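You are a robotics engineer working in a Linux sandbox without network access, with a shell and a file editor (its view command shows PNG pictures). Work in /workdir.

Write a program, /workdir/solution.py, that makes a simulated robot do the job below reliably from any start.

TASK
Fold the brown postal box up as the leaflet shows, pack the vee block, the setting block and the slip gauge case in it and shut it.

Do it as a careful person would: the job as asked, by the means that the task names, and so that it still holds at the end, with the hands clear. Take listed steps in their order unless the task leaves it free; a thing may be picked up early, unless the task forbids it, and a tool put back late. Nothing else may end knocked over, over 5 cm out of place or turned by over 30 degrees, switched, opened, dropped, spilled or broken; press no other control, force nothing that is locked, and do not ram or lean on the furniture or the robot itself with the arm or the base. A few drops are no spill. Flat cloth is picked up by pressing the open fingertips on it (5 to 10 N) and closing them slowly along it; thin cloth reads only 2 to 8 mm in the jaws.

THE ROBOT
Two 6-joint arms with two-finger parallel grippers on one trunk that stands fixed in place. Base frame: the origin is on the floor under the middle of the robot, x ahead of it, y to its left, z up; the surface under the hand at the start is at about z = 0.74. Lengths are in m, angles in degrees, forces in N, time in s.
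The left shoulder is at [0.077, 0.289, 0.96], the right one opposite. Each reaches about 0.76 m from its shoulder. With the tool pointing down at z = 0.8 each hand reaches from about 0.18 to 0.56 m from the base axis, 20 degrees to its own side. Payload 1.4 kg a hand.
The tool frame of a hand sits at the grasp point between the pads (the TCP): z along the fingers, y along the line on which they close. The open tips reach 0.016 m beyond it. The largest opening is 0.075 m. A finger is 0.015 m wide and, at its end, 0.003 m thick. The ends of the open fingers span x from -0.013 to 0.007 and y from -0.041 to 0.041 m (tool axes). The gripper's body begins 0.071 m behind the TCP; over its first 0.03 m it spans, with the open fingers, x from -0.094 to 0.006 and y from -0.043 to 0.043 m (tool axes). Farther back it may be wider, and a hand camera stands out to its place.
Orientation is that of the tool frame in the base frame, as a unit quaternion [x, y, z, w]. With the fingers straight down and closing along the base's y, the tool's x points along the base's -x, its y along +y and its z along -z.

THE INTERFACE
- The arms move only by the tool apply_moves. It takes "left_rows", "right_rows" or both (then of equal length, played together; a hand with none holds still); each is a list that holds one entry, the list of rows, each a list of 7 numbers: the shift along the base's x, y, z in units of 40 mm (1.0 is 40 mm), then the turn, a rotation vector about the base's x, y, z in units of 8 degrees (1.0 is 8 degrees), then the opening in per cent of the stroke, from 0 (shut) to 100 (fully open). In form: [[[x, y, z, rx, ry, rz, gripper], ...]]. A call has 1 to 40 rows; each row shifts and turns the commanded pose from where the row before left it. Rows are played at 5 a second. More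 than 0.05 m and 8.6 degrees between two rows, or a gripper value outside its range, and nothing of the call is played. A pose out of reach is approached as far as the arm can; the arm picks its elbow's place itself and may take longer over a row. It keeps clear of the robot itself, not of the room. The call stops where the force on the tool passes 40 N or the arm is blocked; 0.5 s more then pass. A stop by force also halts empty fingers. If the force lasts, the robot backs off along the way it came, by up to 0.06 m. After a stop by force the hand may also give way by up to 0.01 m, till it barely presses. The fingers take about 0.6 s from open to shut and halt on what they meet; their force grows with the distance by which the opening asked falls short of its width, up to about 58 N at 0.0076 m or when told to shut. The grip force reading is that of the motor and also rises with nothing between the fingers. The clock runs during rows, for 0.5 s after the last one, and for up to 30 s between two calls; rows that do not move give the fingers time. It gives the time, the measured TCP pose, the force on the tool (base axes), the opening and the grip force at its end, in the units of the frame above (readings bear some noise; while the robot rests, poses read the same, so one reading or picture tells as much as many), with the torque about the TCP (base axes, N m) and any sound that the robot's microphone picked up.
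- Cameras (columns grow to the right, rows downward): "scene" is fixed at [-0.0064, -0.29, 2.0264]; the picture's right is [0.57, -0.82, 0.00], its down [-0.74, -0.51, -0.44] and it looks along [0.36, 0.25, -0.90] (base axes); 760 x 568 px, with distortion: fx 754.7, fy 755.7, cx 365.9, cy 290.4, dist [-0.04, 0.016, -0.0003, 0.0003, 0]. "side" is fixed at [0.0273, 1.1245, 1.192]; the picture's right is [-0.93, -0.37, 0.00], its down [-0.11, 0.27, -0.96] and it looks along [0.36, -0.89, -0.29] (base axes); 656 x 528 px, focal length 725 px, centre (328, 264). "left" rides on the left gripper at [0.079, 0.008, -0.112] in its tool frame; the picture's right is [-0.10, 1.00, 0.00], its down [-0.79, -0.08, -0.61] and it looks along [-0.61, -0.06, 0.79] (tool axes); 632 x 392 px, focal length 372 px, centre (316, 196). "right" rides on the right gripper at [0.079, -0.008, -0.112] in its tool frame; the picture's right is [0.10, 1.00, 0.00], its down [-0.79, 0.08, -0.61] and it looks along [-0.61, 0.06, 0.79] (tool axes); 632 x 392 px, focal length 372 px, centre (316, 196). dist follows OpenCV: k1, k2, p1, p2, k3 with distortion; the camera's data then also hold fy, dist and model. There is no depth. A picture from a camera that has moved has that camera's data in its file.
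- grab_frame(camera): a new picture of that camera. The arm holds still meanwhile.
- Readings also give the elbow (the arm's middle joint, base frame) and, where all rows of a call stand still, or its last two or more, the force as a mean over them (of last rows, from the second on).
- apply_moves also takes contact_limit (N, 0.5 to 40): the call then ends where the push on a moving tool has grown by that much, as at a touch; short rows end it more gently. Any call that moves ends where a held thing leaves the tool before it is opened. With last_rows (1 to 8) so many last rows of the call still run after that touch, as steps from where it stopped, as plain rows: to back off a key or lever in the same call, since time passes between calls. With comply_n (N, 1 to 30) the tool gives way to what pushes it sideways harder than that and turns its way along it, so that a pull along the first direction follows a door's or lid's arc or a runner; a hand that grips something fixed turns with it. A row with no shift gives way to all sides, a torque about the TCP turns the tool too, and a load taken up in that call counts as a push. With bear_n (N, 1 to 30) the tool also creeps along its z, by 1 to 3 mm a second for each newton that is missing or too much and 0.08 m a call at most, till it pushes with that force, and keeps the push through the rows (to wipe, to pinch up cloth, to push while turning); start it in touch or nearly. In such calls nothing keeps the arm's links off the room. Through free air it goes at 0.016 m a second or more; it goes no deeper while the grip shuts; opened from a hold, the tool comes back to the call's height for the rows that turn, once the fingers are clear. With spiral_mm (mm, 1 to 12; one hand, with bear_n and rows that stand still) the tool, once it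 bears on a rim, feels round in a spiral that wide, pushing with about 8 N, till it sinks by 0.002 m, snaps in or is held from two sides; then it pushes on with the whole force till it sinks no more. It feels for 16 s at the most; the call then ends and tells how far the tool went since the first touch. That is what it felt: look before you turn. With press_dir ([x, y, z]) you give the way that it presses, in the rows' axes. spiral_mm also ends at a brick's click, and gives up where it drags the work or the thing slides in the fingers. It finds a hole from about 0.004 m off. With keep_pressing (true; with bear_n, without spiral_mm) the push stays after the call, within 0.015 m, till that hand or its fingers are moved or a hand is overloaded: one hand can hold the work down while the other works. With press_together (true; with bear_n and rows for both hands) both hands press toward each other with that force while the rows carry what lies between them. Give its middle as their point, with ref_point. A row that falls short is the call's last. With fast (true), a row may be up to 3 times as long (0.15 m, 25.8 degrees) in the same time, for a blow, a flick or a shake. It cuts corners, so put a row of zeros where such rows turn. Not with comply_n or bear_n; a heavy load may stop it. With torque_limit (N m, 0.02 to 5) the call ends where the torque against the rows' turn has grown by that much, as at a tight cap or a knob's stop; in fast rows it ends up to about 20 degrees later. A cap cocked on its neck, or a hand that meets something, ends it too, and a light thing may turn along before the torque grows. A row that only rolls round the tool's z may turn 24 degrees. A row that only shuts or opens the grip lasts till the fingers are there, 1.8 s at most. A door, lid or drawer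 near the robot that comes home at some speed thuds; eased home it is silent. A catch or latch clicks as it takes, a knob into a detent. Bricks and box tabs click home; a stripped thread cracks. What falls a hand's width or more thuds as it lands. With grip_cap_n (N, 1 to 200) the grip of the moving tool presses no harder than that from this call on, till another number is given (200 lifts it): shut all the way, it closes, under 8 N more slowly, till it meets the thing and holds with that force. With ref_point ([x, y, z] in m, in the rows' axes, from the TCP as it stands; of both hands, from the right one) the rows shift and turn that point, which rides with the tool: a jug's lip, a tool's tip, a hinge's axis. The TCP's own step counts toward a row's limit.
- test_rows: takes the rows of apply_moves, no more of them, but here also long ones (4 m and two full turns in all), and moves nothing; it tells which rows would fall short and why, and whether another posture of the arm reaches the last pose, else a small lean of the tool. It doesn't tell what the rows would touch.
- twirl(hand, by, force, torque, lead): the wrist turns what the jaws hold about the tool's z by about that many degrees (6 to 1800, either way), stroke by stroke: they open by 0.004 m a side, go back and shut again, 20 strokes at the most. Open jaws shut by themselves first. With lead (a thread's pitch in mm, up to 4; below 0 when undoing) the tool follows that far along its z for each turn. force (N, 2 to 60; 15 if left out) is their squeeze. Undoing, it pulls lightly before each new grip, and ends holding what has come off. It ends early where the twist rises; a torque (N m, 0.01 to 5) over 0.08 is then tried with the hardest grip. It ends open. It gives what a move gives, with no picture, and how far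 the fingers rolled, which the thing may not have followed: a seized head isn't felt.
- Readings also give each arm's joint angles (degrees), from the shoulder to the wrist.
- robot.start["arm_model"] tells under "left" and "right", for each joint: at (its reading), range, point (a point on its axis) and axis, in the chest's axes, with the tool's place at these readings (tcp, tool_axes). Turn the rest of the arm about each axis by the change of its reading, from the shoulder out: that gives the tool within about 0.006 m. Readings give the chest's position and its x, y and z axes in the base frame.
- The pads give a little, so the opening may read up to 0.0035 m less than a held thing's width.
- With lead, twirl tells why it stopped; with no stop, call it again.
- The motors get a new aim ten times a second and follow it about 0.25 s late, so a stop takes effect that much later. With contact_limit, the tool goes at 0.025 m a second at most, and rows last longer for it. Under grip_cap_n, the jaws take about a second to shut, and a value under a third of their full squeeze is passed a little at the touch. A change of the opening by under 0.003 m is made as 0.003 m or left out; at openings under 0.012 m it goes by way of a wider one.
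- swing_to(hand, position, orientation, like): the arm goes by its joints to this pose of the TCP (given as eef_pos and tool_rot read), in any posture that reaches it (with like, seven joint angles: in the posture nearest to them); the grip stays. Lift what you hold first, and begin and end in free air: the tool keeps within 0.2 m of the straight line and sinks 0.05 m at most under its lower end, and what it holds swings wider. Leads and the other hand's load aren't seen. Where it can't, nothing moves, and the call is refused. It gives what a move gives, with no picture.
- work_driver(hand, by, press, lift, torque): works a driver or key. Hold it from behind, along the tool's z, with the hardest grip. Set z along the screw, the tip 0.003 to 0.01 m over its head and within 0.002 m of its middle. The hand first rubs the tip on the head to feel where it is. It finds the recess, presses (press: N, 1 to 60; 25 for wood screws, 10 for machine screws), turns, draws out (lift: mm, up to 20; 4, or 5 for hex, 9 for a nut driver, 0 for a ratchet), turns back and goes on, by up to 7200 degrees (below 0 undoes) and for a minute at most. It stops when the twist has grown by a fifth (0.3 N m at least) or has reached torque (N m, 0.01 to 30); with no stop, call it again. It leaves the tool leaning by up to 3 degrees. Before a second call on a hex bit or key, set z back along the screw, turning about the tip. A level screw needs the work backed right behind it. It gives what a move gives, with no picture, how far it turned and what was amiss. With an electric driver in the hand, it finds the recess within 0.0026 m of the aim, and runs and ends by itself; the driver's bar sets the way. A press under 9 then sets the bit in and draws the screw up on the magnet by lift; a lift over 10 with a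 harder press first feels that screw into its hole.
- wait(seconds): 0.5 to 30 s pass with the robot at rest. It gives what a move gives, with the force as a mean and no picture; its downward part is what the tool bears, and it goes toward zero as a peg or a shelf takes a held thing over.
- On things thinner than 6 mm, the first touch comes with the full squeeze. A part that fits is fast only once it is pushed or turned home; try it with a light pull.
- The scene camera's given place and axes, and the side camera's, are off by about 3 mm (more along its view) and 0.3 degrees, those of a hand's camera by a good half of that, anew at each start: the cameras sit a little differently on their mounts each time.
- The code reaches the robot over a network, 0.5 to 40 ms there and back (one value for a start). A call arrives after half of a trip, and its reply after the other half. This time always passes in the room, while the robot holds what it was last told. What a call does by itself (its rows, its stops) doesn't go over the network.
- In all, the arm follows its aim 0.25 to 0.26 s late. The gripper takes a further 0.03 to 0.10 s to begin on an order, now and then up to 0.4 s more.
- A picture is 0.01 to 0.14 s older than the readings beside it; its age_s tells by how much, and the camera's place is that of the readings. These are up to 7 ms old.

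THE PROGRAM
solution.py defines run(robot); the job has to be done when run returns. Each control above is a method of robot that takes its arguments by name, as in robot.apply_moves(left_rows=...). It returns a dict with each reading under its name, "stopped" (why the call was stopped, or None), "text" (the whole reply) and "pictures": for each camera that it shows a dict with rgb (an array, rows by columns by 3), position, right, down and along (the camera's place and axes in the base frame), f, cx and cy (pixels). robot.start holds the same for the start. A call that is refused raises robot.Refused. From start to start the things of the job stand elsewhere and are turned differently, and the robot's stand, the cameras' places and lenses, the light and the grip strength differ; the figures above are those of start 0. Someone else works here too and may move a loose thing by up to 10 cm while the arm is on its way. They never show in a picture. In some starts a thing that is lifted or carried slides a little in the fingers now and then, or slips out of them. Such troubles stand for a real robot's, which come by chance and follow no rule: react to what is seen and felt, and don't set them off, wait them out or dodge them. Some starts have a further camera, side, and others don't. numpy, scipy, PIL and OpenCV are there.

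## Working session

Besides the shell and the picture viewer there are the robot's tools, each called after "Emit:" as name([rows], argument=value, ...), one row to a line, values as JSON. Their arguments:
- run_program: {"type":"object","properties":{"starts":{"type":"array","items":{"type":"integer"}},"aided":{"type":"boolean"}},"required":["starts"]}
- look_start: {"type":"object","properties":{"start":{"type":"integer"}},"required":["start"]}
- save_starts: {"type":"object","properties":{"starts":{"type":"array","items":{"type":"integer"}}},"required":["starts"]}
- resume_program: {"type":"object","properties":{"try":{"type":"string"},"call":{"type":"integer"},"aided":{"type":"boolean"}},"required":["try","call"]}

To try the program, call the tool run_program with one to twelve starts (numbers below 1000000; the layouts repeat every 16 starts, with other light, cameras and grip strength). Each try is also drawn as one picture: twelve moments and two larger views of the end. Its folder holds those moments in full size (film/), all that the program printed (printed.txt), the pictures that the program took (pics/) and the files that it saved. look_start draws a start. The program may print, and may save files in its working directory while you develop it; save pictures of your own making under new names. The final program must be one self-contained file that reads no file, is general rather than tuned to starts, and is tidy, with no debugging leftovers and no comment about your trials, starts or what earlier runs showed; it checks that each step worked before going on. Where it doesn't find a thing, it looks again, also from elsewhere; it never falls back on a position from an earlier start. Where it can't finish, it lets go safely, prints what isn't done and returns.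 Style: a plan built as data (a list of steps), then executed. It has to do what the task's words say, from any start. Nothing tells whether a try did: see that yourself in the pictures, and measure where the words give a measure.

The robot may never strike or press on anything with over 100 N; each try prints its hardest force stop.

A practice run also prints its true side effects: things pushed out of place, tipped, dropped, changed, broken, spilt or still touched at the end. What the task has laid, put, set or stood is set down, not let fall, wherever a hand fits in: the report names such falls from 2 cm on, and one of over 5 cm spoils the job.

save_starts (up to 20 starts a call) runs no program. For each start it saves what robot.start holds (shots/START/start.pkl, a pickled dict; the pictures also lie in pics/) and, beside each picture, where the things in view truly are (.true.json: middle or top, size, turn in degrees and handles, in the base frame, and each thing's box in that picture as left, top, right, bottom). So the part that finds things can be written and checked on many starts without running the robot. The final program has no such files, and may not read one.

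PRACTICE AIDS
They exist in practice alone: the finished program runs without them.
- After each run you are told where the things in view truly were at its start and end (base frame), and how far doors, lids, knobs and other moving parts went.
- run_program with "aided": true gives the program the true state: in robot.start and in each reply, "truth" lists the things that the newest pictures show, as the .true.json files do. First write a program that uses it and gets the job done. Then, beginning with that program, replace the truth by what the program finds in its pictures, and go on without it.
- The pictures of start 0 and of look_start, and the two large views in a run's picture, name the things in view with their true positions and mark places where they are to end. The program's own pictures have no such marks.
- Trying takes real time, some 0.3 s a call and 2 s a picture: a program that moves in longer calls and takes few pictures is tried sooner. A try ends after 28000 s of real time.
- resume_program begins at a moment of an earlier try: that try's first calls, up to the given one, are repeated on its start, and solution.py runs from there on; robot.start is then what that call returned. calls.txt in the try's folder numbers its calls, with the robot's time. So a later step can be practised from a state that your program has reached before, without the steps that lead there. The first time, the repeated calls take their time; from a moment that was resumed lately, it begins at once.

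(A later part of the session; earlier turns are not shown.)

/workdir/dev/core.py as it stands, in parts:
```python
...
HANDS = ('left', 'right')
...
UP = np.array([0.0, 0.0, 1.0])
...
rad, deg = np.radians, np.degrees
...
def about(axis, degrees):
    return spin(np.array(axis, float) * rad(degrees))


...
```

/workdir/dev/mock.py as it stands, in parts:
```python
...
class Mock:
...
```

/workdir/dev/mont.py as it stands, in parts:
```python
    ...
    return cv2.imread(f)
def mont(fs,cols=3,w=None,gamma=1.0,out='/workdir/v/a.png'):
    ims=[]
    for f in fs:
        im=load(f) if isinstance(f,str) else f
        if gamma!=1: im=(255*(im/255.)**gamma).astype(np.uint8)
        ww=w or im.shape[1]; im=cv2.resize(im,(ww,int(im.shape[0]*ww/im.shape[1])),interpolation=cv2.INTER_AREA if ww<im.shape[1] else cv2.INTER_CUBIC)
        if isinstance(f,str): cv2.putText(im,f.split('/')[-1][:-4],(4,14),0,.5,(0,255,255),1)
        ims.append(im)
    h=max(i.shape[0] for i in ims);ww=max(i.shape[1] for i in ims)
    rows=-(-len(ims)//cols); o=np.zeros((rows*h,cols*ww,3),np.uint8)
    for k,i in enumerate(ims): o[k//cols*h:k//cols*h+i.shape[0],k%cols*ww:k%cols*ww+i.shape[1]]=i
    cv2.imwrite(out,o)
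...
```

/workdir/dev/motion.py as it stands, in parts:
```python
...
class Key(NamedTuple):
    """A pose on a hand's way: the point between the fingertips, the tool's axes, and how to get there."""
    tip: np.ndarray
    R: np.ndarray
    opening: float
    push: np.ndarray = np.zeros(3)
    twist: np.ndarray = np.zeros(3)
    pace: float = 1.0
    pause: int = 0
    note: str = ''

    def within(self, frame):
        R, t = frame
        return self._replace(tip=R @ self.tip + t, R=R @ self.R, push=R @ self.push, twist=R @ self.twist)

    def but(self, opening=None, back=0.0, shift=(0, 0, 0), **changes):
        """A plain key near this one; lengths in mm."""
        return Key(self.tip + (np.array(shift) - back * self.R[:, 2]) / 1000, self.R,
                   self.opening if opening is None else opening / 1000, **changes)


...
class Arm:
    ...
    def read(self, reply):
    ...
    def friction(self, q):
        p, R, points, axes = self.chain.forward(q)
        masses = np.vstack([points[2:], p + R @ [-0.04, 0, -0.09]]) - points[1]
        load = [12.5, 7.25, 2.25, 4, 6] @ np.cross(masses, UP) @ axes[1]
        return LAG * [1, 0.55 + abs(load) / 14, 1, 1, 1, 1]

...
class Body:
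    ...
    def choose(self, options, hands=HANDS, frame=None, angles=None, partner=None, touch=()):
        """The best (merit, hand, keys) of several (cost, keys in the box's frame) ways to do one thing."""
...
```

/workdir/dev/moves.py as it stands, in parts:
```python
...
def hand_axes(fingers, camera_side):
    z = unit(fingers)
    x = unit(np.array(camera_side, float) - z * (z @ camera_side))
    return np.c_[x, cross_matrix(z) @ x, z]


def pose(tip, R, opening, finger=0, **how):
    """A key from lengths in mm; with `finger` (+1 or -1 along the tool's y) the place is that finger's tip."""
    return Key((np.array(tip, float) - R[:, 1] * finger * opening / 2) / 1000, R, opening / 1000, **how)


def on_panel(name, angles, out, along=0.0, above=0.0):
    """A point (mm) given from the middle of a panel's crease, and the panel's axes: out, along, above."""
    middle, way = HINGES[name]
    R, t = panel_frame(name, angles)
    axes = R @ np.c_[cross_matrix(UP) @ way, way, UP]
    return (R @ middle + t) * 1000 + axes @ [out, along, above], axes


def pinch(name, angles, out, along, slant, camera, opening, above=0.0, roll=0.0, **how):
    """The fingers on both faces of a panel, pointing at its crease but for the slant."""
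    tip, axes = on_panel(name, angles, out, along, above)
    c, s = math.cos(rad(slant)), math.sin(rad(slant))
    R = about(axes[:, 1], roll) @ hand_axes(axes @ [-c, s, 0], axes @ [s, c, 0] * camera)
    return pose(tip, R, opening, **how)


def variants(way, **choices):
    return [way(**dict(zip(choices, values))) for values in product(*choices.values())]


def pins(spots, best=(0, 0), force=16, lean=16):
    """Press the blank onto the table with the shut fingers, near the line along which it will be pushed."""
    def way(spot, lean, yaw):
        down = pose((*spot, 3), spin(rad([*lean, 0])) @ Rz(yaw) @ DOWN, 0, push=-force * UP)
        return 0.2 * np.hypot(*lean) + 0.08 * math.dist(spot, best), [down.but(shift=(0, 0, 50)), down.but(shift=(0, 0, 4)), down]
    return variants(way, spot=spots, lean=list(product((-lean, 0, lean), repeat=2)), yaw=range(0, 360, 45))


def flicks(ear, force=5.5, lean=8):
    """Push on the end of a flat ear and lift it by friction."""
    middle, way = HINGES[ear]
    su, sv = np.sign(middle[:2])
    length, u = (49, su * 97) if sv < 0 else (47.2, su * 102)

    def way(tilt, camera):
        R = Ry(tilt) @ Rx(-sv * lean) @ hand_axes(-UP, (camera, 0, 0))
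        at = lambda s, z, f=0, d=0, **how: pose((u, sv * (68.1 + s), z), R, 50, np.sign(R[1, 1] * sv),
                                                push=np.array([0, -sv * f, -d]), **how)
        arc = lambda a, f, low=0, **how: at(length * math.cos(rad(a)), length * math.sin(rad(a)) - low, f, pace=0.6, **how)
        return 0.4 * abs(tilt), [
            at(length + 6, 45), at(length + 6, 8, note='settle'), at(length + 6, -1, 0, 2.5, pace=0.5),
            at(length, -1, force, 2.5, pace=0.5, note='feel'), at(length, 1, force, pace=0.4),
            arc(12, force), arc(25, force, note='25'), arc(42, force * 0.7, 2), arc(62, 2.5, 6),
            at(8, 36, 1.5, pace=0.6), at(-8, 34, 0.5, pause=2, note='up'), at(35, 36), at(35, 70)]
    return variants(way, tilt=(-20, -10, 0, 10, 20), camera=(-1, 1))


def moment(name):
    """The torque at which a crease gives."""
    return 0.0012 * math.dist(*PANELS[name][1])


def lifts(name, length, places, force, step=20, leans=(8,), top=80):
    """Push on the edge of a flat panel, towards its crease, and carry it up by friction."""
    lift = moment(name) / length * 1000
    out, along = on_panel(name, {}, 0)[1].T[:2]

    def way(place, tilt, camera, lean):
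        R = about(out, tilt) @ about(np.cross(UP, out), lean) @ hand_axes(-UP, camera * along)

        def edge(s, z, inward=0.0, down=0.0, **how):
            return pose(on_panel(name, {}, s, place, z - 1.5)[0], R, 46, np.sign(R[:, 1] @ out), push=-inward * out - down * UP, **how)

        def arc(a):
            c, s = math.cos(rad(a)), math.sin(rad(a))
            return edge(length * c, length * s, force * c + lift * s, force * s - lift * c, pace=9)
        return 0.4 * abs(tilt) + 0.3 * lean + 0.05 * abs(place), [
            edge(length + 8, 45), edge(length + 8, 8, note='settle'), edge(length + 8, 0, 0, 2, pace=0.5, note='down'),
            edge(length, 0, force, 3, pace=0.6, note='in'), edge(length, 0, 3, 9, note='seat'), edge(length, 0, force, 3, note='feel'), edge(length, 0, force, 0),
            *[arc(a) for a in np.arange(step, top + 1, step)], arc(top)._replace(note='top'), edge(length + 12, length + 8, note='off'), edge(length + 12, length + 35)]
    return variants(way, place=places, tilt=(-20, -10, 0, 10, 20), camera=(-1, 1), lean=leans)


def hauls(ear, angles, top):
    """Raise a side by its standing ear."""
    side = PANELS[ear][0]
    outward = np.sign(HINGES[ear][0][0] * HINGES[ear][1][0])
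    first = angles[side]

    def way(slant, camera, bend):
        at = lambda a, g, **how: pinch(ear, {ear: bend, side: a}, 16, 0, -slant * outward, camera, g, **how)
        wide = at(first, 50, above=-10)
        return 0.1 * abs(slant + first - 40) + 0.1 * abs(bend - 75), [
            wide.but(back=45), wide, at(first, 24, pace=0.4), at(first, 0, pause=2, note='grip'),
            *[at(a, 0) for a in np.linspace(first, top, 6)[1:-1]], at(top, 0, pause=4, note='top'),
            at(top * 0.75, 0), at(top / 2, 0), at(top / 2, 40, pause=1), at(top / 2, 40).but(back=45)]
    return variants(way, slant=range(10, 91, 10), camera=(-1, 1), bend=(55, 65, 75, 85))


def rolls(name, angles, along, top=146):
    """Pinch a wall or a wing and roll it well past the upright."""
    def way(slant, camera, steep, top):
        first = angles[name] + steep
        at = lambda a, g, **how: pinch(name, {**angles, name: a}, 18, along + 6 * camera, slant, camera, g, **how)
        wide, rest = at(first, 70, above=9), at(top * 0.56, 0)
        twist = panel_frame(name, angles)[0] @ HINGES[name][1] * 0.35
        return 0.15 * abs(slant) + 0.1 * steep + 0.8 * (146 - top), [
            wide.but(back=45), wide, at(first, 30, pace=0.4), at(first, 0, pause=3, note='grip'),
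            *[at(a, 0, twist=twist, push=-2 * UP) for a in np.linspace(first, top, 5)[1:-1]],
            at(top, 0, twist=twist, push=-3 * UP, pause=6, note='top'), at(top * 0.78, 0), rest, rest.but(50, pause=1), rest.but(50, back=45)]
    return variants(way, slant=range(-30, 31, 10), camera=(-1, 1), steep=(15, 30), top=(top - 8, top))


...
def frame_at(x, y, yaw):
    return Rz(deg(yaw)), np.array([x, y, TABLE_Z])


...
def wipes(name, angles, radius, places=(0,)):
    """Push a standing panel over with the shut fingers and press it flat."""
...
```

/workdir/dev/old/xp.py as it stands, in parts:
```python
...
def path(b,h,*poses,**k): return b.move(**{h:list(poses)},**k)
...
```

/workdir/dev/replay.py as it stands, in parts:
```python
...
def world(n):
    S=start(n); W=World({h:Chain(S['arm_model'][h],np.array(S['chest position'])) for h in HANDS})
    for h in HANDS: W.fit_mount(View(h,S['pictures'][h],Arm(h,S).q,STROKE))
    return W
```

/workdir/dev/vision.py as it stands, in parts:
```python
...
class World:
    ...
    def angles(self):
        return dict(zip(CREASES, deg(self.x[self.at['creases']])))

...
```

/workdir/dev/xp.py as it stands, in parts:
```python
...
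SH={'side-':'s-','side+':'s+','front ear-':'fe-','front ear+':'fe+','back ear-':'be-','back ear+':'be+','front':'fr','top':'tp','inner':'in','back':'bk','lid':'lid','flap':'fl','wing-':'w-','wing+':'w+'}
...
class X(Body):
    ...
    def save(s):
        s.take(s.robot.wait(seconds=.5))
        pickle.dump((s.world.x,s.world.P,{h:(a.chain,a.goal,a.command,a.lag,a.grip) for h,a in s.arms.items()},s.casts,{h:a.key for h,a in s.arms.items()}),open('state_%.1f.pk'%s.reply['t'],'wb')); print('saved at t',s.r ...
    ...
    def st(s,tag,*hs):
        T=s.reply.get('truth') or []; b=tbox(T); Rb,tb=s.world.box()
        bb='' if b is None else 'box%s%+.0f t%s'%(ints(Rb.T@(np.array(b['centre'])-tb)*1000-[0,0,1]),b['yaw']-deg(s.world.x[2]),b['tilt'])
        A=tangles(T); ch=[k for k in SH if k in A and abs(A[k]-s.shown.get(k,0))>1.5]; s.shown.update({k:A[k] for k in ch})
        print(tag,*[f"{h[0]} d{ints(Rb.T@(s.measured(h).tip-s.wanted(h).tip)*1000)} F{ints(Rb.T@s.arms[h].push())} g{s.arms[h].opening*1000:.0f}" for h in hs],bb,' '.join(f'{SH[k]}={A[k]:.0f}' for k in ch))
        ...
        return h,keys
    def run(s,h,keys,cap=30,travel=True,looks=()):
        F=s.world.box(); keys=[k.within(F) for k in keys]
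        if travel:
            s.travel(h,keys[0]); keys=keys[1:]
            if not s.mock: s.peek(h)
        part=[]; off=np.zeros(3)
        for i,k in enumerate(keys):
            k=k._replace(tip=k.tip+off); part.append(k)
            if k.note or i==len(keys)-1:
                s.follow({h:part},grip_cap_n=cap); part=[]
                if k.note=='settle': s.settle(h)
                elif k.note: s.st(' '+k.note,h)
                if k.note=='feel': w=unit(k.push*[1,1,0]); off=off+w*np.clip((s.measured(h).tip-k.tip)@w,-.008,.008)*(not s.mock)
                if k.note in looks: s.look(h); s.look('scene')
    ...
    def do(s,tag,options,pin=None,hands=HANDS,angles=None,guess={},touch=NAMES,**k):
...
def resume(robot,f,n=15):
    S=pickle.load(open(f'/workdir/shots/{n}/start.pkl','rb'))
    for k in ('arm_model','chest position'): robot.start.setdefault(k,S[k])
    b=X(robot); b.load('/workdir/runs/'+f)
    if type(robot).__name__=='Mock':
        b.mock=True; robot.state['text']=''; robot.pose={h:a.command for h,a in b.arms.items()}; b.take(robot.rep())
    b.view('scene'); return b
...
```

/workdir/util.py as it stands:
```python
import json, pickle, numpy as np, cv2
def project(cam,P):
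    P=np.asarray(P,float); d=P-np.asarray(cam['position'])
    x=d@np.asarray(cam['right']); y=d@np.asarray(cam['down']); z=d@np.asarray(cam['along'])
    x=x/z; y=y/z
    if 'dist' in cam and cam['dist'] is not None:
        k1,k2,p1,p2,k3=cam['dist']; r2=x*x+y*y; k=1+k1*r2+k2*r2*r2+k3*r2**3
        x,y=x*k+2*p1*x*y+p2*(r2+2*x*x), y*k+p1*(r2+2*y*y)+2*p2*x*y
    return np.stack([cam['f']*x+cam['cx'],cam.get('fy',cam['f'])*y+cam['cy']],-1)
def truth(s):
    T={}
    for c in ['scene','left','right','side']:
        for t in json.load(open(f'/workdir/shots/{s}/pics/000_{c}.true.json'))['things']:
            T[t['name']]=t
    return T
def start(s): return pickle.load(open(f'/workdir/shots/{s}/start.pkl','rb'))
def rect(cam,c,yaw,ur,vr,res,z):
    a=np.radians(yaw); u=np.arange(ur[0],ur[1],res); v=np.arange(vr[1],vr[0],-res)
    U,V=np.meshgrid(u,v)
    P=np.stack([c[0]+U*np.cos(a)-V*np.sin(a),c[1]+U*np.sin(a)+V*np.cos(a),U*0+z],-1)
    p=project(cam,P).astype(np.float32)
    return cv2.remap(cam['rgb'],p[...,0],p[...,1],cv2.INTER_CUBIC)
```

```bash
cd /workdir && python3 - <<'EOF'
import re
s=open('dev/moves.py').read()
a=s.index('def hauls'); b=s.index('def rolls')
s=s[:a]+'''def hauls(ear, angles, top=180):
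    """Take a side by its lifted ear and lay it right over, the ear turning back meanwhile to keep off the table."""
    side = PANELS[ear][0]
    outward = np.sign(HINGES[ear][0][0] * HINGES[ear][1][0])
    first, twist = angles[side], HINGES[side][1] * moment(side)

    def way(slant, camera, bend):
        def at(a, g=0, e=None, **how):
            e = bend * math.cos(rad(a)) if e is None else e
            return pinch(ear, {ear: e, side: a}, 16, 0, -slant * outward, camera, g, **how)
        wide, last = at(first, 50, above=-10), at(92, 40, 15)
        return 0.1 * abs(slant - 40) + 0.1 * abs(bend - 55), [
            wide.but(back=45), wide, at(first, 24, pace=0.4), at(first, pause=2, note='grip'),
            *[at(a, twist=twist, push=-2 * UP, note=str(int(a)) * (i % 2)) for i, a in enumerate(np.linspace(first, top, 11)[1:-1])],
            at(top, twist=twist, push=-8 * UP, pause=5, note='top'), at(155), at(135), at(115), at(92, 0, 15, note='back'), last._replace(pause=1), last.but(back=45)]
    return variants(way, slant=range(20, 61, 5), camera=(-1, 1), bend=(45, 55, 65, 75))


'''+s[b:]
open('dev/moves.py','w').write(s)
EOF
cat dev/feas.py | head -40
```

```text
import sys; sys.path[:0]=['/workdir','/workdir/dev']
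from util import *; from xp import *
from itertools import product
S=start(9); CH={h:Arm(h,S).chain for h in HANDS}
def grip(name,angles,s,along,pitch,cs):
    a,c=on_blank(PANELS[name][1]); w=unit(c-a); n=np.cross(UP,w); R,t=fold(angles)[name]
    f=-n*np.cos(rad(pitch))+w*np.sin(rad(pitch)); x=(w*np.cos(rad(pitch))+n*np.sin(rad(pitch)))*cs
    return R@((a+c)/2+(n*s+w*along)/1000)+t,hand_axes(R@f,R@x)
M={}
for n in ('side-','side+'): M[n]=[[grip(n,{n:a},14,al,p,cs) for a in (42,80,113)] for al,p,cs in product((-30,30),range(-40,41,20),(-1,1))]
M['front']=[[(np.array([0,v,z])/1000,Rx(l)@Ry(p)@hand_axes(-UP,(cs,0,0))) for v,z,l in ((-135,5,48),(-75,70,r),(-50,15,r))] for p,r,cs in product((-25,0,25),(0,15),(-1,1))]
for n in ('wing-','wing+'):
    sg=1 if n=='wing+' else -1
    M[n]=[[grip(n,{n:a,'back':min(90,L),'lid':max(0,L-90)},12,-35*sg,p*sg,cs) for a in (15,70,122)] for L,p,cs in product((70,90,115),(30,60,90),(-1,1))]
M['flap']=[[grip('flap',{'flap':a,'back':min(90,L),'lid':max(0,L-90)},12,-45*np.sign(p),p,cs) for a in (15,70,125)] for L,p,cs in product((70,90,115),range(-90,91,30),(-1,1))]
xs=np.arange(.54,.27,-.02); ys=np.arange(.26,-.15,-.02); Y,Xx=np.meshgrid(ys,xs); T=np.stack([Xx,Y,Xx*0+.74],-1).reshape(-1,1,1,3)
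sel=[32,35,46,48,49]
rows=[]
for n,V in M.items():
    P=np.array([[x[0] for x in v] for v in V]); R=np.array([[x[1] for x in v] for v in V]); row=[]
    for yaw in (-110,-90,-70,-50,-30,-10,10,40,70,90,130):
        Rb=Rz(yaw); Rw=np.broadcast_to(Rb@R,(len(T),)+R.shape); p=P@Rb.T+T-Rw[...,2]*TIP; im=np.zeros(Xx.shape+(3,))
        for h in HANDS:
            c=CH[h]; q,over=c.inverse(p,Rw); m=np.where(over>1e-5,-1,deg(np.minimum(q-c.limits[:,0]-rad([0,0,15,0,0,0]),c.limits[:,1]-q).min(-1)))
            m=np.where(np.abs(np.diff(q[...,5],axis=-1)).max(-1)>2,-1,m.min(-1))
            cam=p+Rw@[.083,0,-.117]; wr=p+Rw@c.wrist
            m=np.minimum(m,np.minimum((cam[...,2]-.764),np.minimum(block_gaps(CHEST,wr)-.07,block_gaps(CHEST,cam)-.03)).min(-1)*1000)
            im[...,2 if h=='left' else 1]=np.clip((m.max(1).reshape(Xx.shape)-3)/10,0,1)*255
        im=cv2.resize(im.astype(np.uint8),None,fx=7,fy=7,interpolation=cv2.INTER_NEAREST)
        px=lambda x,y:(int((.27-y)/.02*7),int((.55-x)/.02*7))
        cv2.line(im,px(.4,.3),px(.4,-.2),(255,128,128)); cv2.line(im,px(.2,0),px(.6,0),(255,128,128)); cv2.line(im,px(.2,.1),px(.6,.1),(255,128,128))
        im=cv2.copyMakeBorder(im,14,0,0,3,0,value=(255,255,255)); cv2.putText(im,f'{n} {yaw}',(2,11),0,.4,(0,0,0)); row.append(im)
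    rows.append(np.hstack(row))
cv2.imwrite('v/a.png',np.vstack(rows))
```

```bash
cd /workdir && cat > dev/feas.py <<'EOF'
"""feasibility maps: feas(dict name->(options,angles))"""
import sys; sys.path[:0]=['/workdir','/workdir/dev']
from mock import Mock
from xp import *
def feas(M,yaws=(-130,-110,-90,-70,-50,-30,-10,10,30,50,70,90,110,130,150,170,190)):
    b=X(Mock(9)); xs=np.arange(.52,.29,-.03); ys=np.arange(.21,-.1,-.05); rows=[]
    for n,(opts,ang) in M.items():
        row=[]
        for yaw in yaws:
            im=np.zeros((len(xs),len(ys),3))
            for (i,x),(j,y) in product(enumerate(xs),enumerate(ys)):
                for h in HANDS:
                    m=b.choose(opts,(h,),frame=frame_at(x,y,rad(yaw)),angles=ang,touch=NAMES)[0]
                    im[i,j,2 if h=='left' else 1]=0 if m<=0 else 70+185*np.clip((m-100)/12,0,1)
            im=cv2.resize(im.astype(np.uint8),None,fx=11,fy=11,interpolation=cv2.INTER_NEAREST)
            px=lambda x,y:(int((.235-y)/.05*11),int((.535-x)/.03*11))
            cv2.line(im,px(.4,.3),px(.4,-.2),(255,128,128)); cv2.line(im,px(.2,0),px(.6,0),(255,128,128))
            im=cv2.copyMakeBorder(im,14,0,0,3,0,value=(255,255,255)); cv2.putText(im,f'{n} {yaw}',(2,11),0,.35,(0,0,0)); row.append(im)
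        rows.append(np.hstack(row))
    cv2.imwrite('/workdir/v/a.png',np.vstack(rows))
EOF
time python3 - <<'EOF'
import sys; sys.path.insert(0,'/workdir/dev')
from feas import *
feas({SH[n]:(hauls(n,{'side-':0,'side+':0}),{}) for n in ('front ear-','back ear-','front ear+','back ear+')})
EOF
```

```text
real	8m3.013s
user	8m2.625s
sys	0m0.440s
```

View /workdir/v/a.png

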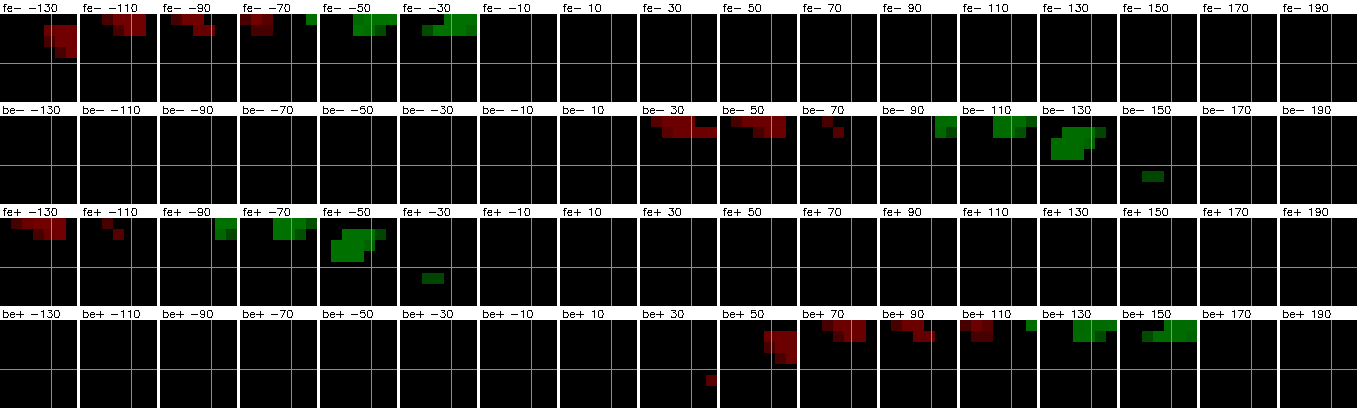

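```bash
cd /workdir && python3 - <<'EOF'
s=open('dev/motion.py').read()
s=s.replace("    note: str = ''\n","    note: str = ''\n    squeeze: float = 30.0\n")
open('dev/motion.py','w').write(s)
s=open('dev/xp.py').read()
s=s.replace("cap=30,travel","cap=None,travel").replace("grip_cap_n=cap)","grip_cap_n=cap or k.squeeze)")
open('dev/xp.py','w').write(s)
s=open('dev/moves.py').read()
a=s.index('def hauls'); b=s.index('def rolls')
s=s[:a]+'''def hauls(ear, angles):
    """Take a side by its lifted ear and lay it right over, the ear turning back meanwhile to keep off the table."""
    side = PANELS[ear][0]
    outward = np.sign(HINGES[ear][0][0] * HINGES[ear][1][0])
    first, (hinge, axis) = angles[side], HINGES[side]

    def way(start, middle, end, camera, bend):
        def at(a, e, slant, torque=0.0, g=0, above=0, **how):
            key = pinch(ear, {ear: e, side: a}, 24, 5 * outward, -slant * outward, camera, g, above, **how)
            swing = np.cross(axis, key.tip - hinge)
            return key._replace(tip=key.tip + 0.008 * key.R[:, 2], push=torque * swing / (swing @ swing))
        wide, last, torque = at(first, bend, start, 0, 50, -10), at(90, 0, middle, 0, 30, pause=1), moment(side) + 0.1
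        return 0.05 * abs(start - 25) + 0.05 * abs(middle - 70) + 0.05 * abs(end - 25) + 0.1 * abs(bend - 70), [
            wide.but(back=45), wide, at(first, bend, start, 0, 24, pace=0.4), at(first, bend, start, pause=2, note='grip', squeeze=15),
            at(30, bend, (2 * start + middle) / 3, torque, squeeze=15, note='30'), at(60, bend, (start + 2 * middle) / 3, torque, squeeze=15, note='60'),
            at(88, bend * 0.7, middle, torque, squeeze=15, pause=1, note='88'), at(90, -20, middle, 0.12, squeeze=40, note='swung'),
            at(120, -bend, (end + 2 * middle) / 3, torque, squeeze=15, note='120'), at(150, -bend, (2 * end + middle) / 3, torque, squeeze=15, note='150'),
            at(180, -bend, end, torque + 0.15, squeeze=15, pause=4, note='top'),
            at(135, -bend * 0.7, (end + middle) / 2, squeeze=15), at(90, 0, middle, squeeze=15, note='back'), last, last.but(back=45)]
    return variants(way, start=(-10, 10, 30), middle=(60, 75, 90, 105), end=(-10, 10, 30), camera=(-1, 1), bend=(60, 80))


'''+s[b:]
open('dev/moves.py','w').write(s)
EOF
cat > solution.py <<'EOF'
import sys; sys.path.insert(0,'/workdir/dev')
from xp import *
def run(robot):
    b=resume(robot,'037_start15/state_32.5.pk'); A=b.world.angles; print('best',b.world.x[:3]*[1000,1000,57.3])
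    for n in ('front ear+','front ear-'):
        su,sv=np.sign(HINGES[n][0][:2])
        b.do(n,lifts(n,49 if sv<0 else 47.2,(4*su*np.sign(HINGES[n][1][0])*-1,),5.5,14,(8,16),70),pins(list(product(su*np.array((30,60,100)),-sv*np.array((20,55,95)))),(su*97,-sv*50),force=20,lean=20),guess={n:35}); b.save()
        b.do('haul',hauls(n,A()),pins(list(product(-su*np.array((20,45,65)),sv*np.array((-20,20,55)))),(-su*40,sv*60),force=22,lean=24),guess={n:0,PANELS[n][0]:90},looks=('top',)); b.save()
EOF
sed -i "s/pace=0.5, note='down')/pace=0.5)/; s/pace=0.6, note='in'), edge(length, 0, 3, 9, note='seat')/pace=0.6, pause=2), edge(length, 0, 3, 9, pause=2)/; s/length + 8, note='off')/length + 8)/" dev/moves.py
python3 dev/mock.py 15
```

```text
best [432.  48. -48.]
best front ear+ right merit 113 joints 22
best  pin left merit 107 joints 22
best haul right merit 114 joints 19
best  pin left merit 103 guard 19
best front ear- right merit 110 joints 12
best  pin left merit 112 guard 18
best haul right merit 113 chest 19
best  pin left merit -3 guard -3
^^^^^^^^^^^^^^^^^^^^^^^^^^^^^^^^^^^^^^^^^^^^^^^^^^^^^^^^^^^^^^^^^^^^^^^^^^^^^^^^^^^^^^^^^^^^^^^^^^^^^^^^^^^^^^^^^^^^^^^^^^^^^^^^^^^^^^^^^^^^^^^^^^^^^^^^^^^^^^^
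  File "/workdir/dev/xp.py", line 87, in do
    _,pk=s.pick(pin,(o,),s.claim(h,[x.within(F) for x in keys]),tag=' pin'); s.park(h); s.run(o,pk); s.st(' pinned',o); s.sync()
         ~~~~~~^^^^^^^^^^^^^^^^^^^^^^^^^^^^^^^^^^^^^^^^^^^^^^^^^^^^^^^^^^^^
  File "/workdir/dev/xp.py", line 59, in pick
    print('best',tag,h,'merit %.0f'%m,k,'%.0f'%r[k]); assert m>0
                                                             ^^^
AssertionError
```

```bash
cd /workdir && sed -i "s/for n in ('front ear+','front ear-')/for n in ('front ear+',)/" solution.py
```

```text
(no output)
```

Emit:
resume_program(try="037_start15", call=23, aided=true)

```text
start 15: the program ran to its end; ended at 101 s after 35 calls; force stops 0; side effects: none; picture: runs/042_start15/film.png
truly, at the start (base frame, m): brown postal box middle [0.428, 0.008, 0.741], turned -45.0 degrees; vee block middle [0.608, -0.138, 0.752], turned -61.0 degrees; brown postal box inside top [0.429, 0.009, 0.743], turned -45.0 degrees; setting block middle [0.703, -0.279, 0.75], turned 60.0 degrees; slip gauge case middle [0.664, -0.053, 0.751], turned 60.0 degrees; brown postal box left side middle [0.357, 0.08, 0.741], turned to 0.0 degrees (shut 90.0, open 0.0); brown postal box left front ear middle [0.292, 0.015, 0.741], turned to 0.0 degrees (shut 90.0, open 0.0); brown postal box inner wall middle [0.332, -0.087, 0.741], turned to -0.0 degrees (shut 90.0, open 0.0); brown postal box right front ear middle [0.434, -0.128, 0.741], turned to 0.0 degrees (shut 90.0, open 0.0); brown postal box left back ear middle [0.422, 0.143, 0.741], turned to 0.0 degrees (shut 90.0, open 0.0); brown postal box wall top middle [0.348, -0.071, 0.741], turned to -0.0 degrees (shut 90.0, open 0.0); brown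 postal box front wall middle [0.364, -0.056, 0.741], turned to -0.0 degrees (shut 90.0, open 0.0); brown postal box back wall middle [0.493, 0.072, 0.741], turned to -0.0 degrees (shut 90.0, open 0.0); brown postal box right side middle [0.499, -0.063, 0.741], turned to 0.0 degrees (shut 90.0, open 0.0); brown postal box left lid wing middle [0.491, 0.199, 0.741], turned to 0.0 degrees (shut 90.0, open 0.0); brown postal box lid middle [0.554, 0.132, 0.741], turned to -0.0 degrees (shut 90.0, open 0.0)
truly, at the end (base frame, m): brown postal box middle [0.433, 0.048, 0.742], turned -48.0 degrees; vee block middle [0.608, -0.138, 0.752], turned -61.0 degrees; brown postal box inside top [0.434, 0.049, 0.743], turned -48.0 degrees; setting block middle [0.703, -0.279, 0.75], turned 60.0 degrees; slip gauge case middle [0.664, -0.053, 0.751], turned 60.0 degrees; brown postal box left side middle [0.365, 0.123, 0.742], turned to 0.0 degrees (shut 90.0, open 0.0); brown postal box left back ear middle [0.432, 0.183, 0.742], turned to 0.0 degrees (shut 90.0, open 0.0); brown postal box back wall middle [0.5, 0.109, 0.741], turned to -0.0 degrees (shut 90.0, open 0.0); brown postal box left front ear middle [0.297, 0.061, 0.742], turned to 0.0 degrees (shut 90.0, open 0.0); brown postal box front wall middle [0.366, -0.013, 0.742], turned to -0.0 degrees (shut 90.0, open 0.0); brown postal box left lid wing middle [0.504, 0.236, 0.742], turned to 0.0 degrees (shut 90.0, open 0.0); brown postal box wall top middle [0.349, -0.028, 0.742], turned to 0.0 degrees (shut 90.0, open 0.0); brown postal box lid middle [0.563, 0.167, 0.742], turned to 0.1 degrees (shut 90.0, open 0.0); brown postal box right side middle [0.5, -0.026, 0.742], turned to 0.0 degrees (shut 90.0, open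 0.0); brown postal box inner wall middle [0.333, -0.043, 0.742], turned to -0.0 degrees (shut 90.0, open 0.0); brown postal box right back ear middle [0.567, 0.035, 0.742], turned to 0.0 degrees (shut 90.0, open 0.0)
truly, parts that move: brown postal box left side turns from 90 (shut) to 0 (open) degrees: 0 at the start, 0 to 0 on the way, 0 at the end; brown postal box left front ear turns from 90 (shut) to 0 (open) degrees: 0 at the start, 0 to 0 on the way, 0 at the end; brown postal box inner wall turns from 90 (shut) to 0 (open) degrees: -0 at the start, -0 to -0 on the way, -0 at the end; brown postal box right front ear turns from 90 (shut) to 0 (open) degrees: 0 at the start, 0 to 41.7 on the way, 13.1 at the end; brown postal box left back ear turns from 90 (shut) to 0 (open) degrees: 0 at the start, 0 to 0 on the way, 0 at the end; brown postal box wall top turns from 90 (shut) to 0 (open) degrees: -0 at the start, -0 to -0 on the way, 0 at the end; brown postal box front wall turns from 90 (shut) to 0 (open) degrees: -0 at the start, -0 to -0 on the way, -0 at the end; brown postal box back wall turns from 90 (shut) to 0 (open) degrees: -0 at the start, -0 to -0 on the way, -0 at the end
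best [432.  48. -48.]
best front ear+ right merit 113 joints 22
best  pin left merit 107 joints 22
  fit left 96 117   corr (-0,-2,-2)
 pinned l d(-9,-6,-4) F(-1,0,-20) g0 box(1,-0,1)-0 t0 
  fit right 87 191   corr (0,-0,0)
 feel r d(-3,3,0) F(0,5,-2) g46 box(1,-1,1)+0 t0 
 top r d(-4,-21,-16) F(-0,3,-1) g46 box(1,0,1)+0 t0 fe+=42
 done box(1,0,1)+0 t0 fe+=17
saved at t 60.3
best haul right merit 114 joints 19
best  pin left merit 103 guard 19
  fit left 95 196   corr (-0,0,0)
 pinned l d(-7,-2,-3) F(-1,-0,-22) g0 box(0,0,0)-0 t0 
  fit right 77 128   corr (-1,1,1)
 grip r d(-1,-3,-2) F(0,0,0) g1 box(-1,0,0)-0 t0 fe+=13
 30 r d(-46,-5,18) F(0,-0,-0) g1 box(-1,0,0)-0 t0 
 60 r d(-49,-14,-2) F(1,-0,0) g1 box(-1,0,0)-0 t0 
 88 r d(-42,-19,-16) F(0,-0,1) g1 box(-1,0,0)-0 t0 
 swung r d(-26,-3,0) F(0,-0,1) g1 box(-1,0,0)-0 t0 
 120 r d(-43,1,-2) F(0,0,1) g1 box(-1,0,0)-0 t0 
 150 r d(-47,-7,-21) F(1,-0,1) g1 box(-1,0,0)-0 t0 
 top r d(-35,-7,-16) F(-1,1,-9) g1 box(-1,0,0)-0 t0 
 back r d(0,-3,-2) F(-0,-0,1) g1 box(-1,0,0)-0 t0 
 done box(-1,0,1)-0 t0 
saved at t 101.2
```

```bash
cd /workdir && python3 - <<'EOF'
s=open('dev/moves.py').read()
a=s.index('def flicks'); b=s.index('def moment')
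s=s[:a]+s[b:]
a=s.index('def lifts'); b=s.index('def hauls')
s=s[:a]+'''def lifts(ear, force=5.5):
    """Push on the end of a flat ear, towards its crease, and carry it up by friction."""
    length = 49 if 'front' in ear else 47.2
    out, along = on_panel(ear, {}, 0)[1].T[:2]
    place = -4 * np.sign(HINGES[ear][0][0] * along[0])

    def way(tilt, camera, lean):
        R = about(out, tilt) @ about(np.cross(UP, out), lean) @ hand_axes(-UP, camera * along)

        def edge(s, z, inward=0.0, down=0.0, **how):
            return pose(on_panel(ear, {}, s, place, z - 1.5)[0], R, 60, np.sign(R[:, 1] @ out), push=-inward * out - down * UP, **how)

        def arc(a, inward, low=0):
            return edge(length * math.cos(rad(a)), length * math.sin(rad(a)) - low, inward, -0.8, pace=0.6)
        return 0.4 * abs(tilt) + 0.3 * lean, [
            edge(length + 8, 45), edge(length + 8, 8, note='settle'), edge(length + 8, 0, 0, 2, pace=0.5),
            edge(length, 0, force, 3, pace=0.6, pause=2), edge(length, 0, 3, 9, pause=2), edge(length, 0, force, 3, note='feel'),
            edge(length, 0, force, 0), arc(13, force), arc(26, force), arc(42, 0.7 * force, 2), arc(62, 2.5, 6),
            edge(8, 36, 1.8, pace=0.6), edge(-14, 32, 1.4, pause=2, note='top'), edge(45, 36), edge(45, 70)]
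    return variants(way, tilt=(-20, -10, 0, 10, 20), camera=(-1, 1), lean=(8, 16))


'''+s[b:]
open('dev/moves.py','w').write(s)
s=open('solution.py').read()
s=s.replace("lifts(n,49 if sv<0 else 47.2,(4*su*np.sign(HINGES[n][1][0])*-1,),5.5,14,(8,16),70)","lifts(n)")
open('solution.py','w').write(s)
EOF
python3 dev/mock.py 15
```

```text
best [432.  48. -48.]
best front ear+ right merit 114 joints 22
best  pin left merit 106 guard 20
best haul right merit 114 joints 19
best  pin left merit 103 guard 19
mock ok 59.6 27
```

Emit:
resume_program(try="037_start15", call=23, aided=true)

```text
start 15: the program ran to its end; ended at 103 s after 35 calls; force stops 0; side effects: none; picture: runs/043_start15/film.png
truly, at the start (base frame, m): brown postal box middle [0.428, 0.008, 0.741], turned -45.0 degrees; vee block middle [0.608, -0.138, 0.752], turned -61.0 degrees; brown postal box inside top [0.429, 0.009, 0.743], turned -45.0 degrees; setting block middle [0.703, -0.279, 0.75], turned 60.0 degrees; slip gauge case middle [0.664, -0.053, 0.751], turned 60.0 degrees; brown postal box left side middle [0.357, 0.08, 0.741], turned to 0.0 degrees (shut 90.0, open 0.0); brown postal box left front ear middle [0.292, 0.015, 0.741], turned to 0.0 degrees (shut 90.0, open 0.0); brown postal box inner wall middle [0.332, -0.087, 0.741], turned to -0.0 degrees (shut 90.0, open 0.0); brown postal box right front ear middle [0.434, -0.128, 0.741], turned to 0.0 degrees (shut 90.0, open 0.0); brown postal box left back ear middle [0.422, 0.143, 0.741], turned to 0.0 degrees (shut 90.0, open 0.0); brown postal box wall top middle [0.348, -0.071, 0.741], turned to -0.0 degrees (shut 90.0, open 0.0); brown postal box front wall middle [0.364, -0.056, 0.741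], turned to -0.0 degrees (shut 90.0, open 0.0); brown postal box back wall middle [0.493, 0.072, 0.741], turned to -0.0 degrees (shut 90.0, open 0.0); brown postal box right side middle [0.499, -0.063, 0.741], turned to 0.0 degrees (shut 90.0, open 0.0); brown postal box left lid wing middle [0.491, 0.199, 0.741], turned to 0.0 degrees (shut 90.0, open 0.0); brown postal box lid middle [0.554, 0.132, 0.741], turned to -0.0 degrees (shut 90.0, open 0.0)
truly, at the end (base frame, m): brown postal box middle [0.425, 0.049, 0.742], turned -52.0 degrees; vee block middle [0.608, -0.138, 0.752], turned -61.0 degrees; brown postal box inside top [0.426, 0.05, 0.743], turned -52.0 degrees; setting block middle [0.703, -0.279, 0.75], turned 60.0 degrees; slip gauge case middle [0.664, -0.053, 0.751], turned 60.0 degrees; brown postal box left side middle [0.363, 0.129, 0.742], turned to 0.9 degrees (shut 90.0, open 0.0); brown postal box left back ear middle [0.434, 0.184, 0.742], turned to 0.1 degrees (shut 90.0, open 0.0); brown postal box back wall middle [0.496, 0.105, 0.742], turned to 0.0 degrees (shut 90.0, open 0.0); brown postal box left front ear middle [0.291, 0.072, 0.742], turned to 0.0 degrees (shut 90.0, open 0.0); brown postal box front wall middle [0.353, -0.007, 0.742], turned to 0.2 degrees (shut 90.0, open 0.0); brown postal box right side middle [0.478, -0.02, 0.76], turned to 72.6 degrees (shut 90.0, open 0.0); brown postal box left lid wing middle [0.51, 0.231, 0.742], turned to 0.0 degrees (shut 90.0, open 0.0); brown postal box wall top middle [0.335, -0.02, 0.742], turned to -0.0 degrees (shut 90.0, open 0.0); brown postal box right back ear middle [0.549, 0.035, 0.759], turned to -1.1 degrees (shut 90.0, open 0.0); brown postal box lid middle [0.564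, 0.158, 0.742], turned to -0.0 degrees (shut 90.0, open 0.0); brown postal box inner wall middle [0.318, -0.034, 0.742], turned to -0.0 degrees (shut 90.0, open 0.0)
truly, parts that move: brown postal box left side turns from 90 (shut) to 0 (open) degrees: 0 at the start, 0 to 0.9 on the way, 0.9 at the end; brown postal box left front ear turns from 90 (shut) to 0 (open) degrees: 0 at the start, 0 to 0 on the way, 0 at the end; brown postal box inner wall turns from 90 (shut) to 0 (open) degrees: -0 at the start, -0 to -0 on the way, -0 at the end; brown postal box right front ear turns from 90 (shut) to 0 (open) degrees: 0 at the start, -89.4 to 128.4 on the way, -15.5 at the end; brown postal box left back ear turns from 90 (shut) to 0 (open) degrees: 0 at the start, 0 to 0.1 on the way, 0.1 at the end; brown postal box wall top turns from 90 (shut) to 0 (open) degrees: -0 at the start, -0 to -0 on the way, -0 at the end; brown postal box front wall turns from 90 (shut) to 0 (open) degrees: -0 at the start, -0 to 0.2 on the way, 0.2 at the end; brown postal box back wall turns from 90 (shut) to 0 (open) degrees: -0 at the start, -0 to 0.3 on the way, 0 at the end
best [432.  48. -48.]
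best front ear+ right merit 114 joints 22
best  pin left merit 106 guard 20
  fit left 82 131   corr (-0,-0,-0)
 pinned l d(-11,-4,-3) F(-1,-0,-20) g0 box(-0,-0,0)-0 t0 
  fit right 61 202   corr (1,-0,0)
 feel r d(-4,3,0) F(0,5,-3) g60 box(1,-1,1)+0 t0 
 top r d(-2,8,3) F(-0,0,0) g60 box(1,0,0)+1 t0 fe+=128
 done box(1,0,1)+1 t0 fe+=66
saved at t 62.0
best haul right merit 114 joints 17
best  pin left merit 103 fingers 19
  fit left 103 201   corr (-0,-0,0)
 pinned l d(-8,-2,-3) F(-1,-0,-22) g0 box(0,0,0)-0 t0 
  fit right 72 118   corr (-1,2,1)
 grip r d(-1,-1,-2) F(0,0,0) g3 box(-0,0,0)+0 t0 fe+=80
 30 r d(-3,-7,-0) F(-7,1,1) g3 box(-3,-3,2)-3 t1 s+=16 fe+=82
 60 r d(4,-6,0) F(-8,1,-3) g4 box(-4,-3,0)-3 t0 s+=33
 88 r d(7,-2,7) F(-7,1,-8) g10 box(-5,-3,0)-3 t0 s+=46 fe+=67
 swung r d(-8,-10,2) F(-3,1,-1) g2 box(-4,-2,1)-3 t0 s+=88 fe+=-20
 120 r d(-5,-12,-2) F(-6,2,1) g2 box(-7,-6,0)-5 t0 s+=102 fe+=-84
 150 r d(1,-11,2) F(-7,1,-4) g4 box(-7,-6,0)-5 t0 s+=119 fe+=-87
 top r d(3,-9,10) F(-7,2,-13) g4 box(-7,-6,0)-5 t0 s+=138 fe+=-89 be+=-6
 back r d(-10,-15,-0) F(2,2,-2) g3 box(-7,-6,0)-5 t0 s+=87 fe+=-6 be+=-1
 done box(-7,-5,1)-5 t0 s+=73
saved at t 103.0
```

```bash
cd /workdir && grep -n wait runs/043_start15/calls.txt; cat > solution.py <<'EOF'
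import sys; sys.path.insert(0,'/workdir/dev')
from xp import *
def run(robot):
    b=resume(robot,'043_start15/state_103.0.pk'); A=b.world.angles; b.st('start')
    for n,s in (('side+',1),): b.do('wipe',wipes(n,A(),30),pins([(-s*u,0) for u in (25,40,55)],best=(-s*40,0)),guess={n:90},looks=('top',))
    b.save()
EOF
python3 dev/mock.py 15
```

```text
17:17 22.2 s wait
23:23 32.5 s wait
38:38 62.0 s wait
58:58 103.0 s wait
best wipe right merit 114 joints 22
best  pin left merit 112 fingers 26
mock ok 23.0 13
```

Emit:
resume_program(try="043_start15", call=58, aided=true)

```text
start 15: the program ran to its end; ended at 128 s after 17 calls; force stops 0; side effects: none; picture: runs/044_start15/film.png
truly, at the start (base frame, m): brown postal box middle [0.428, 0.008, 0.741], turned -45.0 degrees; vee block middle [0.608, -0.138, 0.752], turned -61.0 degrees; brown postal box inside top [0.429, 0.009, 0.743], turned -45.0 degrees; setting block middle [0.703, -0.279, 0.75], turned 60.0 degrees; slip gauge case middle [0.664, -0.053, 0.751], turned 60.0 degrees; brown postal box left side middle [0.357, 0.08, 0.741], turned to 0.0 degrees (shut 90.0, open 0.0); brown postal box left front ear middle [0.292, 0.015, 0.741], turned to 0.0 degrees (shut 90.0, open 0.0); brown postal box inner wall middle [0.332, -0.087, 0.741], turned to -0.0 degrees (shut 90.0, open 0.0); brown postal box right front ear middle [0.434, -0.128, 0.741], turned to 0.0 degrees (shut 90.0, open 0.0); brown postal box left back ear middle [0.422, 0.143, 0.741], turned to 0.0 degrees (shut 90.0, open 0.0); brown postal box wall top middle [0.348, -0.071, 0.741], turned to -0.0 degrees (shut 90.0, open 0.0); brown postal box front wall middle [0.364, -0.056, 0.741], turned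 to -0.0 degrees (shut 90.0, open 0.0); brown postal box back wall middle [0.493, 0.072, 0.741], turned to -0.0 degrees (shut 90.0, open 0.0); brown postal box right side middle [0.499, -0.063, 0.741], turned to 0.0 degrees (shut 90.0, open 0.0); brown postal box left lid wing middle [0.491, 0.199, 0.741], turned to 0.0 degrees (shut 90.0, open 0.0); brown postal box lid middle [0.554, 0.132, 0.741], turned to -0.0 degrees (shut 90.0, open 0.0)
truly, at the end (base frame, m): brown postal box middle [0.425, 0.049, 0.742], turned -52.0 degrees; vee block middle [0.608, -0.138, 0.752], turned -61.0 degrees; brown postal box inside top [0.426, 0.05, 0.743], turned -52.0 degrees; setting block middle [0.703, -0.279, 0.75], turned 60.0 degrees; slip gauge case middle [0.664, -0.053, 0.751], turned 60.0 degrees; brown postal box left side middle [0.363, 0.128, 0.742], turned to 0.9 degrees (shut 90.0, open 0.0); brown postal box left back ear middle [0.434, 0.183, 0.742], turned to 0.1 degrees (shut 90.0, open 0.0); brown postal box left front ear middle [0.291, 0.072, 0.742], turned to 0.0 degrees (shut 90.0, open 0.0); brown postal box front wall middle [0.353, -0.007, 0.742], turned to 0.2 degrees (shut 90.0, open 0.0); brown postal box back wall middle [0.496, 0.105, 0.741], turned to -0.0 degrees (shut 90.0, open 0.0); brown postal box wall top middle [0.335, -0.021, 0.742], turned to -0.0 degrees (shut 90.0, open 0.0); brown postal box right side middle [0.475, -0.016, 0.761], turned to 88.8 degrees (shut 90.0, open 0.0); brown postal box inner wall middle [0.318, -0.034, 0.742], turned to -0.0 degrees (shut 90.0, open 0.0); brown postal box right back ear middle [0.551, 0.026, 0.76], turned to -37.6 degrees (shut 90.0, open 0.0); brown postal box right front ear middle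 [0.413, -0.079, 0.76], turned to -30.3 degrees (shut 90.0, open 0.0); brown postal box left lid wing middle [0.51, 0.231, 0.742], turned to 0.0 degrees (shut 90.0, open 0.0)
truly, parts that move: brown postal box left side turns from 90 (shut) to 0 (open) degrees: 0 at the start, 0 to 0.9 on the way, 0.9 at the end; brown postal box left front ear turns from 90 (shut) to 0 (open) degrees: 0 at the start, 0 to 0 on the way, 0 at the end; brown postal box inner wall turns from 90 (shut) to 0 (open) degrees: -0 at the start, -0 to -0 on the way, -0 at the end; brown postal box right front ear turns from 90 (shut) to 0 (open) degrees: 0 at the start, -89.4 to 128.4 on the way, -30.3 at the end; brown postal box left back ear turns from 90 (shut) to 0 (open) degrees: 0 at the start, 0 to 0.1 on the way, 0.1 at the end; brown postal box wall top turns from 90 (shut) to 0 (open) degrees: -0 at the start, -0 to -0 on the way, -0 at the end; brown postal box front wall turns from 90 (shut) to 0 (open) degrees: -0 at the start, -0 to 0.2 on the way, 0.2 at the end; brown postal box back wall turns from 90 (shut) to 0 (open) degrees: -0 at the start, -0 to 0.3 on the way, -0 at the end
start box(0,0,1)+0 t0 s+=73
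best wipe right merit 114 joints 22
best  pin left merit 112 fingers 26
  fit left 116 236   corr (0,1,0)
 pinned l d(-10,-4,-2) F(0,-1,-17) g0 box(0,1,0)+0 t0 fe+=-16
  fit right 60 164   corr (0,-0,-0)
 110 r d(-12,-1,-4) F(-3,-1,-0) g0 box(-0,-0,0)-0 t0 s+=126
 130 r d(-7,-1,-5) F(-3,-0,-2) g0 box(-0,-0,0)-0 t0 s+=136 be+=-3
 150 r d(-1,-2,0) F(-3,0,-5) g0 box(-0,-0,0)-0 t0 s+=142 fe+=-20 be+=-13
 170 r d(3,-1,7) F(-2,1,-9) g0 box(-0,-0,0)-0 t0 s+=146 fe+=-29 be+=-25
 top r d(1,-2,2) F(-2,-0,-14) g0 box(-0,-0,0)-0 t0 s+=160 fe+=-79 be+=-77
 done box(-0,-0,1)-0 t0 s+=89 fe+=-30 be+=-38
saved at t 128.3
```

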